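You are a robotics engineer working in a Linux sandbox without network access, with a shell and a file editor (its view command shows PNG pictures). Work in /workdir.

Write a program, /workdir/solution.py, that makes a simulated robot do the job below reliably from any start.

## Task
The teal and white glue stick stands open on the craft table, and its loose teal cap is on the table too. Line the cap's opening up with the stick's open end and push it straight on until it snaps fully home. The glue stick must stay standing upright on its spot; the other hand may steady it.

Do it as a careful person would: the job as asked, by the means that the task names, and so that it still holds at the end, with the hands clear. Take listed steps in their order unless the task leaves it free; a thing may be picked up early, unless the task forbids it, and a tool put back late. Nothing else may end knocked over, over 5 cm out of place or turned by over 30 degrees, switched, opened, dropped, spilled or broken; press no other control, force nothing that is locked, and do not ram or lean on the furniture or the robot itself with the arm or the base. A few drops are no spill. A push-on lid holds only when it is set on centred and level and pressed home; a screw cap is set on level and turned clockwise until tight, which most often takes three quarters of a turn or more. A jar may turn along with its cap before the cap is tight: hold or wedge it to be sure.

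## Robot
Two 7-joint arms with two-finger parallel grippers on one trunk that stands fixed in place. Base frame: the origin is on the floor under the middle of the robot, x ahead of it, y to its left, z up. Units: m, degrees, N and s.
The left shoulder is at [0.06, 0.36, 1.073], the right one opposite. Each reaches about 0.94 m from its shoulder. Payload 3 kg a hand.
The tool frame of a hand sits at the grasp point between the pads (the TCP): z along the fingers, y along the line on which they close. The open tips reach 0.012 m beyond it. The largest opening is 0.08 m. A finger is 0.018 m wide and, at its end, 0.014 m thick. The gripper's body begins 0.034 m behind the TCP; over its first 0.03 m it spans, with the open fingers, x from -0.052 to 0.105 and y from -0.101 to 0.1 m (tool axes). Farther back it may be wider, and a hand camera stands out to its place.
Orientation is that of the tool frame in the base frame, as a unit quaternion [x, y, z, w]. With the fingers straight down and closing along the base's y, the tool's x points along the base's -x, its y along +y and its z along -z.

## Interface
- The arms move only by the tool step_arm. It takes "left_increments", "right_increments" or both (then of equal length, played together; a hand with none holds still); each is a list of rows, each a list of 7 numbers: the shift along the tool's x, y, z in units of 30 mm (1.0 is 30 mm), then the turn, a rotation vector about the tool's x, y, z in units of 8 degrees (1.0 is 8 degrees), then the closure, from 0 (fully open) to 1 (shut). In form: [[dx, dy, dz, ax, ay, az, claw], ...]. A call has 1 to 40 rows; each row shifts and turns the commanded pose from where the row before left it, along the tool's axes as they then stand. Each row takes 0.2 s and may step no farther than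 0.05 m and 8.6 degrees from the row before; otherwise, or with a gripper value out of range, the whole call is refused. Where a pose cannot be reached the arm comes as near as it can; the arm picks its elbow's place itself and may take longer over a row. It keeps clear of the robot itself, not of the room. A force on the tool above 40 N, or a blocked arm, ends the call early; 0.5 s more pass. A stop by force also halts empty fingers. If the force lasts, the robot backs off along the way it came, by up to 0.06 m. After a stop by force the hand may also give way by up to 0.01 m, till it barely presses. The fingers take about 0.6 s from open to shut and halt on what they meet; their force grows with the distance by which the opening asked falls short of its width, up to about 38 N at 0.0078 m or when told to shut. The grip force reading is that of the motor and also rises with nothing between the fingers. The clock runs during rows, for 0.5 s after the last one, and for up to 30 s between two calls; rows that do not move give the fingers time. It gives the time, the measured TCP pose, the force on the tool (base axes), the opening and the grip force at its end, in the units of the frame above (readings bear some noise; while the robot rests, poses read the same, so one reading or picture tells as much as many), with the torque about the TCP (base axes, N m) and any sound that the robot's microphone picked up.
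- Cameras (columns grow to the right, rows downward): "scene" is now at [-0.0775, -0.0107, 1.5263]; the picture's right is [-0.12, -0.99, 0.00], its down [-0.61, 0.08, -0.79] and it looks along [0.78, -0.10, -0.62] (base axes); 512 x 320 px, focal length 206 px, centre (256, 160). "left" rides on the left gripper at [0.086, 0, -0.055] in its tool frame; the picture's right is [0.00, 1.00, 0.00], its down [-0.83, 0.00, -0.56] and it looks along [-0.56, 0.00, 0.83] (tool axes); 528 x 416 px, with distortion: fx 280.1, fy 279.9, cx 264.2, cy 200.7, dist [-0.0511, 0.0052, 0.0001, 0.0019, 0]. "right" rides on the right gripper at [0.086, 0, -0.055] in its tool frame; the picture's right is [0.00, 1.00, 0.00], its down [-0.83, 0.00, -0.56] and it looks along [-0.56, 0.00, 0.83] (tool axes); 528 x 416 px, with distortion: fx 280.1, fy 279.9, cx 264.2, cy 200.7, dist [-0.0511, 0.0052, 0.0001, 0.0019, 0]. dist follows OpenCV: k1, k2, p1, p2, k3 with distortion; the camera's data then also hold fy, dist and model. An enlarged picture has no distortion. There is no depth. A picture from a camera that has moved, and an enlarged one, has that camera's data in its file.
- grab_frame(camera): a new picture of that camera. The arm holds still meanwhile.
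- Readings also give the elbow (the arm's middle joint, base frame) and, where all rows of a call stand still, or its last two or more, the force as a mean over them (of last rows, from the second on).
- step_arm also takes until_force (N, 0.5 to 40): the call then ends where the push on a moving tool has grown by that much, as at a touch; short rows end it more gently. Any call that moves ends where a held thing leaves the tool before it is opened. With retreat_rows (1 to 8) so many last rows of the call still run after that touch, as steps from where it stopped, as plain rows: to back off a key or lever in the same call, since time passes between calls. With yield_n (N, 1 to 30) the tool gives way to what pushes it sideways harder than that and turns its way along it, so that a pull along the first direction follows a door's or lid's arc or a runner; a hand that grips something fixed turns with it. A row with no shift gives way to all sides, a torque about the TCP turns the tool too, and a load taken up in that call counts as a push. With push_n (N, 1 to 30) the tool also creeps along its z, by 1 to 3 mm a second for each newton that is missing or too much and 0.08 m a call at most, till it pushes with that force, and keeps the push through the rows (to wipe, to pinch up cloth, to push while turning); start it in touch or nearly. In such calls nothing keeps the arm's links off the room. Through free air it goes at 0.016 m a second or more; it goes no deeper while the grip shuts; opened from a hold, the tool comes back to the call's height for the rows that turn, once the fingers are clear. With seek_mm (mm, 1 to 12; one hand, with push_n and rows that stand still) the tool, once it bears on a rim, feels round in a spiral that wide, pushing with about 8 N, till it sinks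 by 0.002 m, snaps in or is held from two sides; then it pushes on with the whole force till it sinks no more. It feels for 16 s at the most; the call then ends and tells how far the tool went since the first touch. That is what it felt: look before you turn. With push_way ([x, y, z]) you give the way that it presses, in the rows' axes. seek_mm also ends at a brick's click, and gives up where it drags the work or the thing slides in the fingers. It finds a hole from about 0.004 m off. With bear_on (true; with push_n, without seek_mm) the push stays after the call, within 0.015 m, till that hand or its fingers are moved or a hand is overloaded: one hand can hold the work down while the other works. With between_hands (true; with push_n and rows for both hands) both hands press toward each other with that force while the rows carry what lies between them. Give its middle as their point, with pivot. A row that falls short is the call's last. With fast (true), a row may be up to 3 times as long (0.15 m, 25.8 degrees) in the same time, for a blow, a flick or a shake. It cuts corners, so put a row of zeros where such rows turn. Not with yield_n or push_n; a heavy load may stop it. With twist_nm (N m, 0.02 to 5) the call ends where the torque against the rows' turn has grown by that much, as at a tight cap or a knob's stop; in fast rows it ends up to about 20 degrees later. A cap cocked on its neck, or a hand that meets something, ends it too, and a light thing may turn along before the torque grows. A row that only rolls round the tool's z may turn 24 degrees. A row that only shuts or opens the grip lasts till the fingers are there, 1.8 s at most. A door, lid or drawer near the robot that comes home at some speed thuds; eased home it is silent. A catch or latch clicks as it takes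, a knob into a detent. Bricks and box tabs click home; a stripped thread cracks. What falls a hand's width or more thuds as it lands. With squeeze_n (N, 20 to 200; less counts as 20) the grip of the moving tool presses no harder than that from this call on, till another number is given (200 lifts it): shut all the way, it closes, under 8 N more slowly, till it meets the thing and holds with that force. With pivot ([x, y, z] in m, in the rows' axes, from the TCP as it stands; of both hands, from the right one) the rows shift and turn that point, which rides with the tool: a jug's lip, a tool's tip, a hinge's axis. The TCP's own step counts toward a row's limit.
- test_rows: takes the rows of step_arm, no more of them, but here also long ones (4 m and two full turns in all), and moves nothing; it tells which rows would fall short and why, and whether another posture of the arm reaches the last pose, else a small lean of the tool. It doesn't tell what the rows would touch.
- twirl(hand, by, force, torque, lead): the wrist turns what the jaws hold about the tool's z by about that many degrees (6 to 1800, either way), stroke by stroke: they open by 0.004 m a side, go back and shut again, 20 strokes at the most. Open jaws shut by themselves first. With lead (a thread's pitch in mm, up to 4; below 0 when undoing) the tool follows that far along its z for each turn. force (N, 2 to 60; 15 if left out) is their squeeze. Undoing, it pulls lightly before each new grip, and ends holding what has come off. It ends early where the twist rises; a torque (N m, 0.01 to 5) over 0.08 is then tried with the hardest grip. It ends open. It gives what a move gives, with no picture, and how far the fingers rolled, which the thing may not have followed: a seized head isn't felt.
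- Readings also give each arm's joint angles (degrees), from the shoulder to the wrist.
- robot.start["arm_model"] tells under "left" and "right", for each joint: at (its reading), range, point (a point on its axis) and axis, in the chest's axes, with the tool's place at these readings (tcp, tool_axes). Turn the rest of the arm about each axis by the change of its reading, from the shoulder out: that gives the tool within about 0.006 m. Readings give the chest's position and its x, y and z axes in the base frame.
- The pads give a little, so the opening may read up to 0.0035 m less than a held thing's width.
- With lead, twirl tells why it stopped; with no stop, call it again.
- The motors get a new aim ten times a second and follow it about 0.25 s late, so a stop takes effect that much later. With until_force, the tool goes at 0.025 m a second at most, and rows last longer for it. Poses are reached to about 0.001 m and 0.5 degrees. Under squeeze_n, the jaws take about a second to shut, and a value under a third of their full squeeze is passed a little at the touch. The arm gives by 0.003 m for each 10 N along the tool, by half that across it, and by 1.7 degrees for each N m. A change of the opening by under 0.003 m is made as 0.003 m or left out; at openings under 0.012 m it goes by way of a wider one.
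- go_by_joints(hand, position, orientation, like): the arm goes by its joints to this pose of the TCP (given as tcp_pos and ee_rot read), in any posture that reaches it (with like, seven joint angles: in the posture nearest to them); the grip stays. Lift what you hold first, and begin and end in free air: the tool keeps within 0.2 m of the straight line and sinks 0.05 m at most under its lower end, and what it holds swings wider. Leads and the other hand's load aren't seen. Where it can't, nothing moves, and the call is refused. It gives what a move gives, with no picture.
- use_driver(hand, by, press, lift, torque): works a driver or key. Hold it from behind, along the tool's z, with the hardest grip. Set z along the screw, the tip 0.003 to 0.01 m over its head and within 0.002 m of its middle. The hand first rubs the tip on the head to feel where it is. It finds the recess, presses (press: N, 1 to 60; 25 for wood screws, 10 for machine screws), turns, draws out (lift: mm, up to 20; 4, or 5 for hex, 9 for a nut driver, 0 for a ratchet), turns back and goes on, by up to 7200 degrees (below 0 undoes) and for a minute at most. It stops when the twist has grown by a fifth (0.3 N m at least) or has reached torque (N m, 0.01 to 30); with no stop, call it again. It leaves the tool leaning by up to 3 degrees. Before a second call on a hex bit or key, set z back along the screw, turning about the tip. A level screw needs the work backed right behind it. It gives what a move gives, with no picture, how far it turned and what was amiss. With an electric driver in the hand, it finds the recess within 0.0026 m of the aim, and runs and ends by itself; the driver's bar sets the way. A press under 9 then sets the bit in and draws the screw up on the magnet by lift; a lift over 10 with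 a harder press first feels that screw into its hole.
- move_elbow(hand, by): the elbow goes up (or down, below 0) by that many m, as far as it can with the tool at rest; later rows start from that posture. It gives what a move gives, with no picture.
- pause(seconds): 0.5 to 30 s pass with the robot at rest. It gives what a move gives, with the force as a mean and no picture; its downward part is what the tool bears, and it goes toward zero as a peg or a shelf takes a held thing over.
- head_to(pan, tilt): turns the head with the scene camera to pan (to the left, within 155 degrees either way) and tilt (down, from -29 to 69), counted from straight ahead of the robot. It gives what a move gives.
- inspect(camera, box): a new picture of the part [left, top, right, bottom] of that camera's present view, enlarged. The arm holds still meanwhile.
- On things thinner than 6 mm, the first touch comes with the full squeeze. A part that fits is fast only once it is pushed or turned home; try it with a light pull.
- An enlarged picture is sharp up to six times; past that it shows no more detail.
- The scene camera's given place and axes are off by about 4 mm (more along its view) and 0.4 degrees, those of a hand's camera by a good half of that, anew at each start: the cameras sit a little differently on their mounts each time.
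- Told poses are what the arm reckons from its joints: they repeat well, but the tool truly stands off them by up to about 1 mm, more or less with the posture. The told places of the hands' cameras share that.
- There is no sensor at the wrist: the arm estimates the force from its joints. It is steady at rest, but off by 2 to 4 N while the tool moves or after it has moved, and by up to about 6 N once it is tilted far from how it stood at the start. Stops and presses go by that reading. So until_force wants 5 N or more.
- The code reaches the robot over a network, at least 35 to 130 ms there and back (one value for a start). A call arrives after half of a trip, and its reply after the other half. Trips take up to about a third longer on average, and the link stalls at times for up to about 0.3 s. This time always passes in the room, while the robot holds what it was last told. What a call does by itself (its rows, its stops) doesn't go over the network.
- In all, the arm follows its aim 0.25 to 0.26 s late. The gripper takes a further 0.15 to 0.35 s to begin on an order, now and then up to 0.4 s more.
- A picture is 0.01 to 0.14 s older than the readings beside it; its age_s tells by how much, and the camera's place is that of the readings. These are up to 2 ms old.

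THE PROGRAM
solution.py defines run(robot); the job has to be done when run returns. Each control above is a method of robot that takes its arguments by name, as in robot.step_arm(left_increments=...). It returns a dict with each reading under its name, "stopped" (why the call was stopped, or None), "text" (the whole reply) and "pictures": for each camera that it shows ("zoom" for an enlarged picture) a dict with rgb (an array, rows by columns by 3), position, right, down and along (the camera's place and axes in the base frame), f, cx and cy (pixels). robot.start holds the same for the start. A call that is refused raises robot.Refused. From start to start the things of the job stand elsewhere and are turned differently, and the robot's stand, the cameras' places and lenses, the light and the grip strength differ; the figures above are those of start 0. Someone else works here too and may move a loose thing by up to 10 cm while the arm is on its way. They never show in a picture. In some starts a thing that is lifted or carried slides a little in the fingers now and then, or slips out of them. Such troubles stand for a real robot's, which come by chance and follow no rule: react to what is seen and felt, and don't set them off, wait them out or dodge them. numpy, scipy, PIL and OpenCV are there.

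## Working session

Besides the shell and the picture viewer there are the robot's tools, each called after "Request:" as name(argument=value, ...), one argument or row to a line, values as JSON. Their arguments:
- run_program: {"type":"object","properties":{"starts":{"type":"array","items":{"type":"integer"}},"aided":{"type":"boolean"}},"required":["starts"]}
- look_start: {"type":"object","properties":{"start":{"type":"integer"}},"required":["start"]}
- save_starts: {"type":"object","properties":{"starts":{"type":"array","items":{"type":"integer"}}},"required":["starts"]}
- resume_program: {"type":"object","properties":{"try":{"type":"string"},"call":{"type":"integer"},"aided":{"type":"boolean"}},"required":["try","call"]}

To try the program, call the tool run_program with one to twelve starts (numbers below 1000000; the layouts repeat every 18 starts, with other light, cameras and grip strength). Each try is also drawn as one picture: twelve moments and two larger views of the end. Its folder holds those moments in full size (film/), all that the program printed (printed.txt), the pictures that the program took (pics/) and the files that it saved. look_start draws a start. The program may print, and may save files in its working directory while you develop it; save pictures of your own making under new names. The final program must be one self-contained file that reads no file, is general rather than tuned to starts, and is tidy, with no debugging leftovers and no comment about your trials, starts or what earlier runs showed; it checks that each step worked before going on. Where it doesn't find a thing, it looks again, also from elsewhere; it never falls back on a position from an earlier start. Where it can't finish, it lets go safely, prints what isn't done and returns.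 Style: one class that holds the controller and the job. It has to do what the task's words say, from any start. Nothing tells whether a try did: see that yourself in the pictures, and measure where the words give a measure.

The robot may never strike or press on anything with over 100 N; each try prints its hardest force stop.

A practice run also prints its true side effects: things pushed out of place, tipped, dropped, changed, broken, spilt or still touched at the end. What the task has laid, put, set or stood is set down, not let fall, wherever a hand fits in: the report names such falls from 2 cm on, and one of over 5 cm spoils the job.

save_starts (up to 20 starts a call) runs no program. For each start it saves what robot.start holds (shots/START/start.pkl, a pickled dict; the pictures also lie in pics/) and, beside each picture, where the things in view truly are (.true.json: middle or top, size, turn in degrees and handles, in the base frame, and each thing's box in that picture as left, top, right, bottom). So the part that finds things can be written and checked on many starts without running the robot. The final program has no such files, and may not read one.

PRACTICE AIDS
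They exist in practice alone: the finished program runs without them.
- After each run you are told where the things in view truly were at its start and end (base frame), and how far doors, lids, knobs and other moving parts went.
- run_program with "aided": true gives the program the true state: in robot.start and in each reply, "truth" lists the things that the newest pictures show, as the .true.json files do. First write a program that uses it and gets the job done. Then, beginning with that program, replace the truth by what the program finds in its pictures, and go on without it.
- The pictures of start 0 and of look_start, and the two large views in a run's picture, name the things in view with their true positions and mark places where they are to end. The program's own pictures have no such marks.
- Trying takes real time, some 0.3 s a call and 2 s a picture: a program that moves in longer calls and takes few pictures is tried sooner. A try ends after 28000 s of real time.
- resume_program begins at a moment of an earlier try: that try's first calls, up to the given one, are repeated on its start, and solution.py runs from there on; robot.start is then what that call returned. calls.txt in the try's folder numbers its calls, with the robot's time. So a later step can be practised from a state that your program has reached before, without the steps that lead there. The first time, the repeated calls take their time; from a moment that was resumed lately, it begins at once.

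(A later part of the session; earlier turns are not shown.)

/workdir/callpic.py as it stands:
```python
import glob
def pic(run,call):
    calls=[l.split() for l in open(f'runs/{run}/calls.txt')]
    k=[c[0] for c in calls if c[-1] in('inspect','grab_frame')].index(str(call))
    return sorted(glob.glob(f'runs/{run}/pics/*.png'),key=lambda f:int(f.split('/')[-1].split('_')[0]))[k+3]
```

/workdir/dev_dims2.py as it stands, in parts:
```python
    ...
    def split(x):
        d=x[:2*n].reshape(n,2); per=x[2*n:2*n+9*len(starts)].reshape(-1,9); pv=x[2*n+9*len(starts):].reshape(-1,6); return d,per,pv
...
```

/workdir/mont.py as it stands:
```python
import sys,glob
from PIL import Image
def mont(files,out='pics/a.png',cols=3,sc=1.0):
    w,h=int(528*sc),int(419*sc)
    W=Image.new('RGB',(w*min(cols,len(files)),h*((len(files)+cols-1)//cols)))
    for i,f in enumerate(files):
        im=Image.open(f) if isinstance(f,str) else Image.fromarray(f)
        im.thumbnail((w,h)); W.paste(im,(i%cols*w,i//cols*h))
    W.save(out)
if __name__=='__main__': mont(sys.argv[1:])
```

View /workdir/pics/end_018.png

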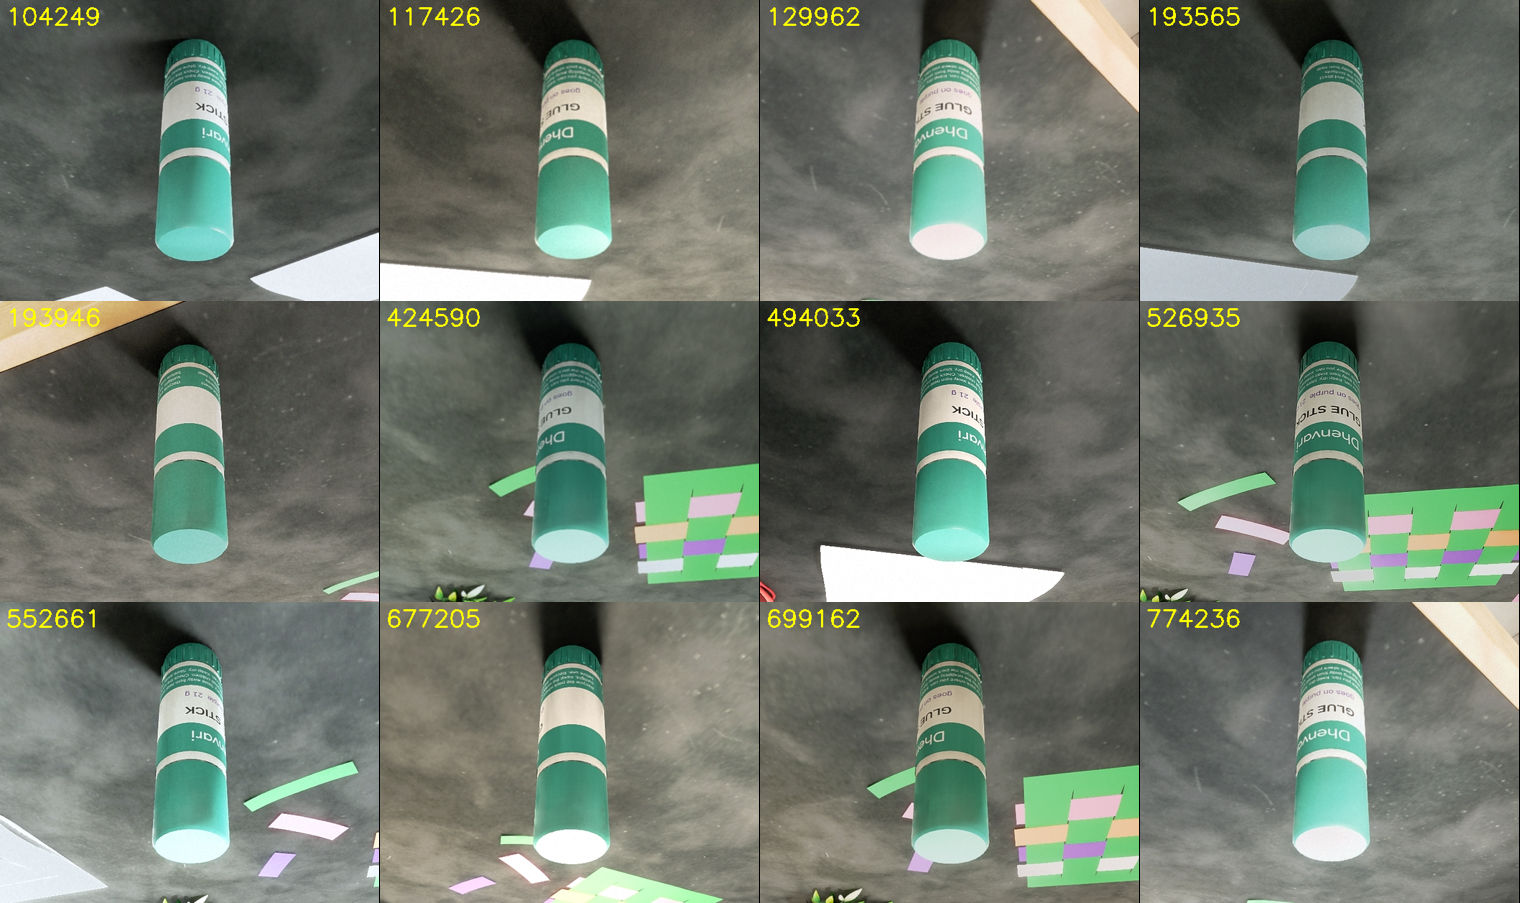

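```bash
cd /workdir; python3 - <<'EOF'
from callpic import pic
from mont import mont
import cv2,numpy as np
from PIL import Image
run='018_start552661'
calls=[l.split() for l in open(f'runs/{run}/calls.txt')]
print(' '.join(f'{c[0]}:{c[1]}{c[-1][0]}' for c in calls))
ims=[]
for c in calls:
    if c[-1]=='inspect' and 14<=int(c[0])<=60:
        im=np.array(Image.open(pic(run,c[0])).convert('RGB')); cv2.putText(im,c[0],(8,40),0,1.4,(255,255,0),3); ims.append(im)
mont(ims[:12],cols=4,sc=0.66)
EOF
```

```text
1:0.1g 2:0.2g 3:0.3g 4:0.6i 5:0.7i 6:3.5s 7:6.7s 8:6.8i 9:9.1s 10:9.2i 11:12.5s 12:12.6i 13:15.2s 14:18.6s 15:18.7i 16:21.0s 17:23.0s 18:28.2s 19:28.4i 20:29.8i 21:31.0s 22:35.0s 23:38.0s 24:39.9s 25:42.3s 26:44.6s 27:44.7i 28:47.3s 29:47.4i 30:50.9s 31:51.0i 32:51.9g 33:52.0g 34:52.1g 35:52.3i 36:52.5i 37:55.3s 38:55.5i 39:57.8s 40:57.9i 41:61.1s 42:61.2i 43:64.5s 44:64.6i 45:67.2s 46:70.6s 47:70.8i 48:73.1s 49:75.3s 50:79.4s 51:79.5i 52:79.7i 53:81.6s 54:82.8s 55:83.8s 56:85.0s 57:86.2s 58:87.5s 59:88.7s 60:89.9s 61:91.2s 62:92.4s 63:93.6s 64:94.8s 65:96.0s 66:97.8s 67:99.6s 68:101.0s 69:102.1s 70:102.2i 71:105.5s
```

View /workdir/pics/a.png

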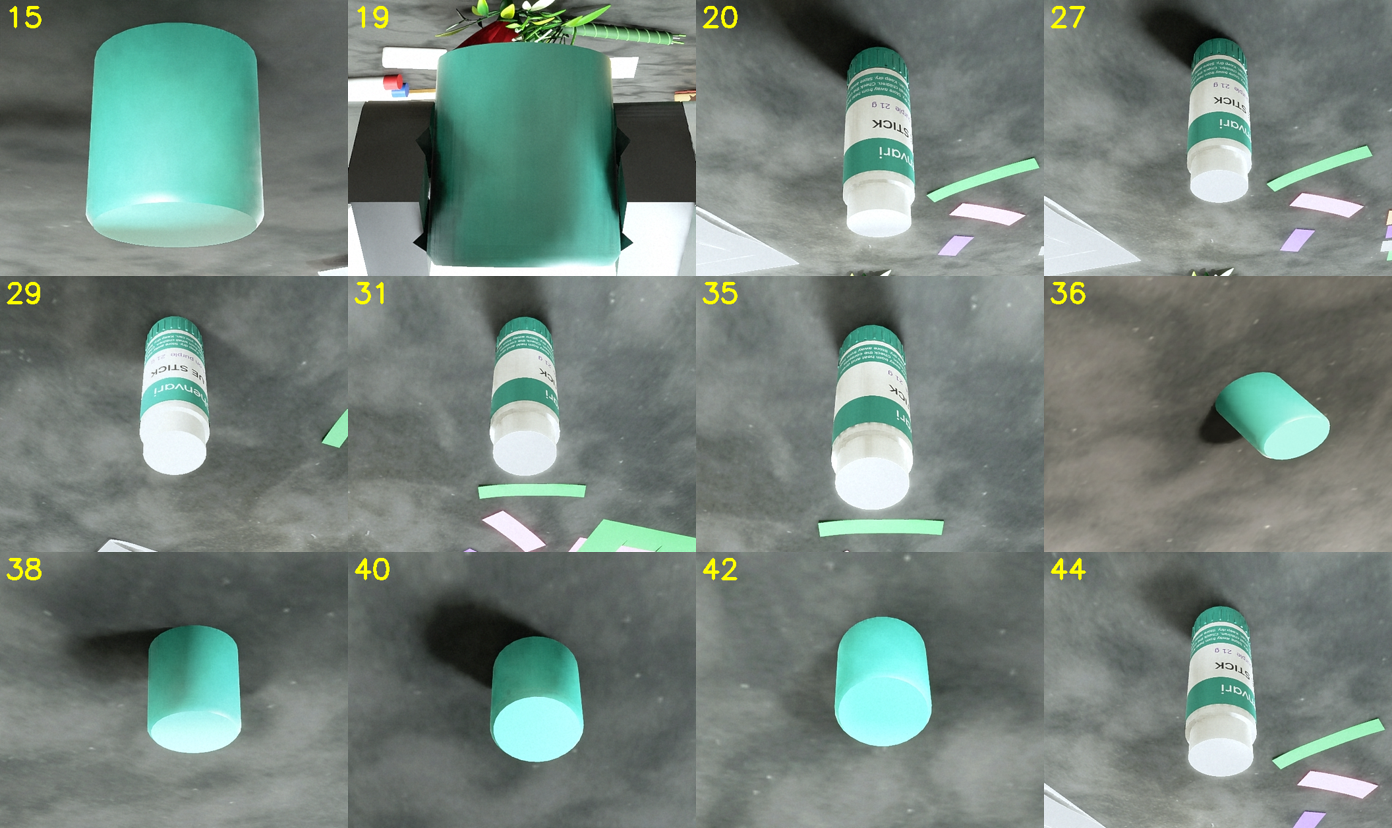

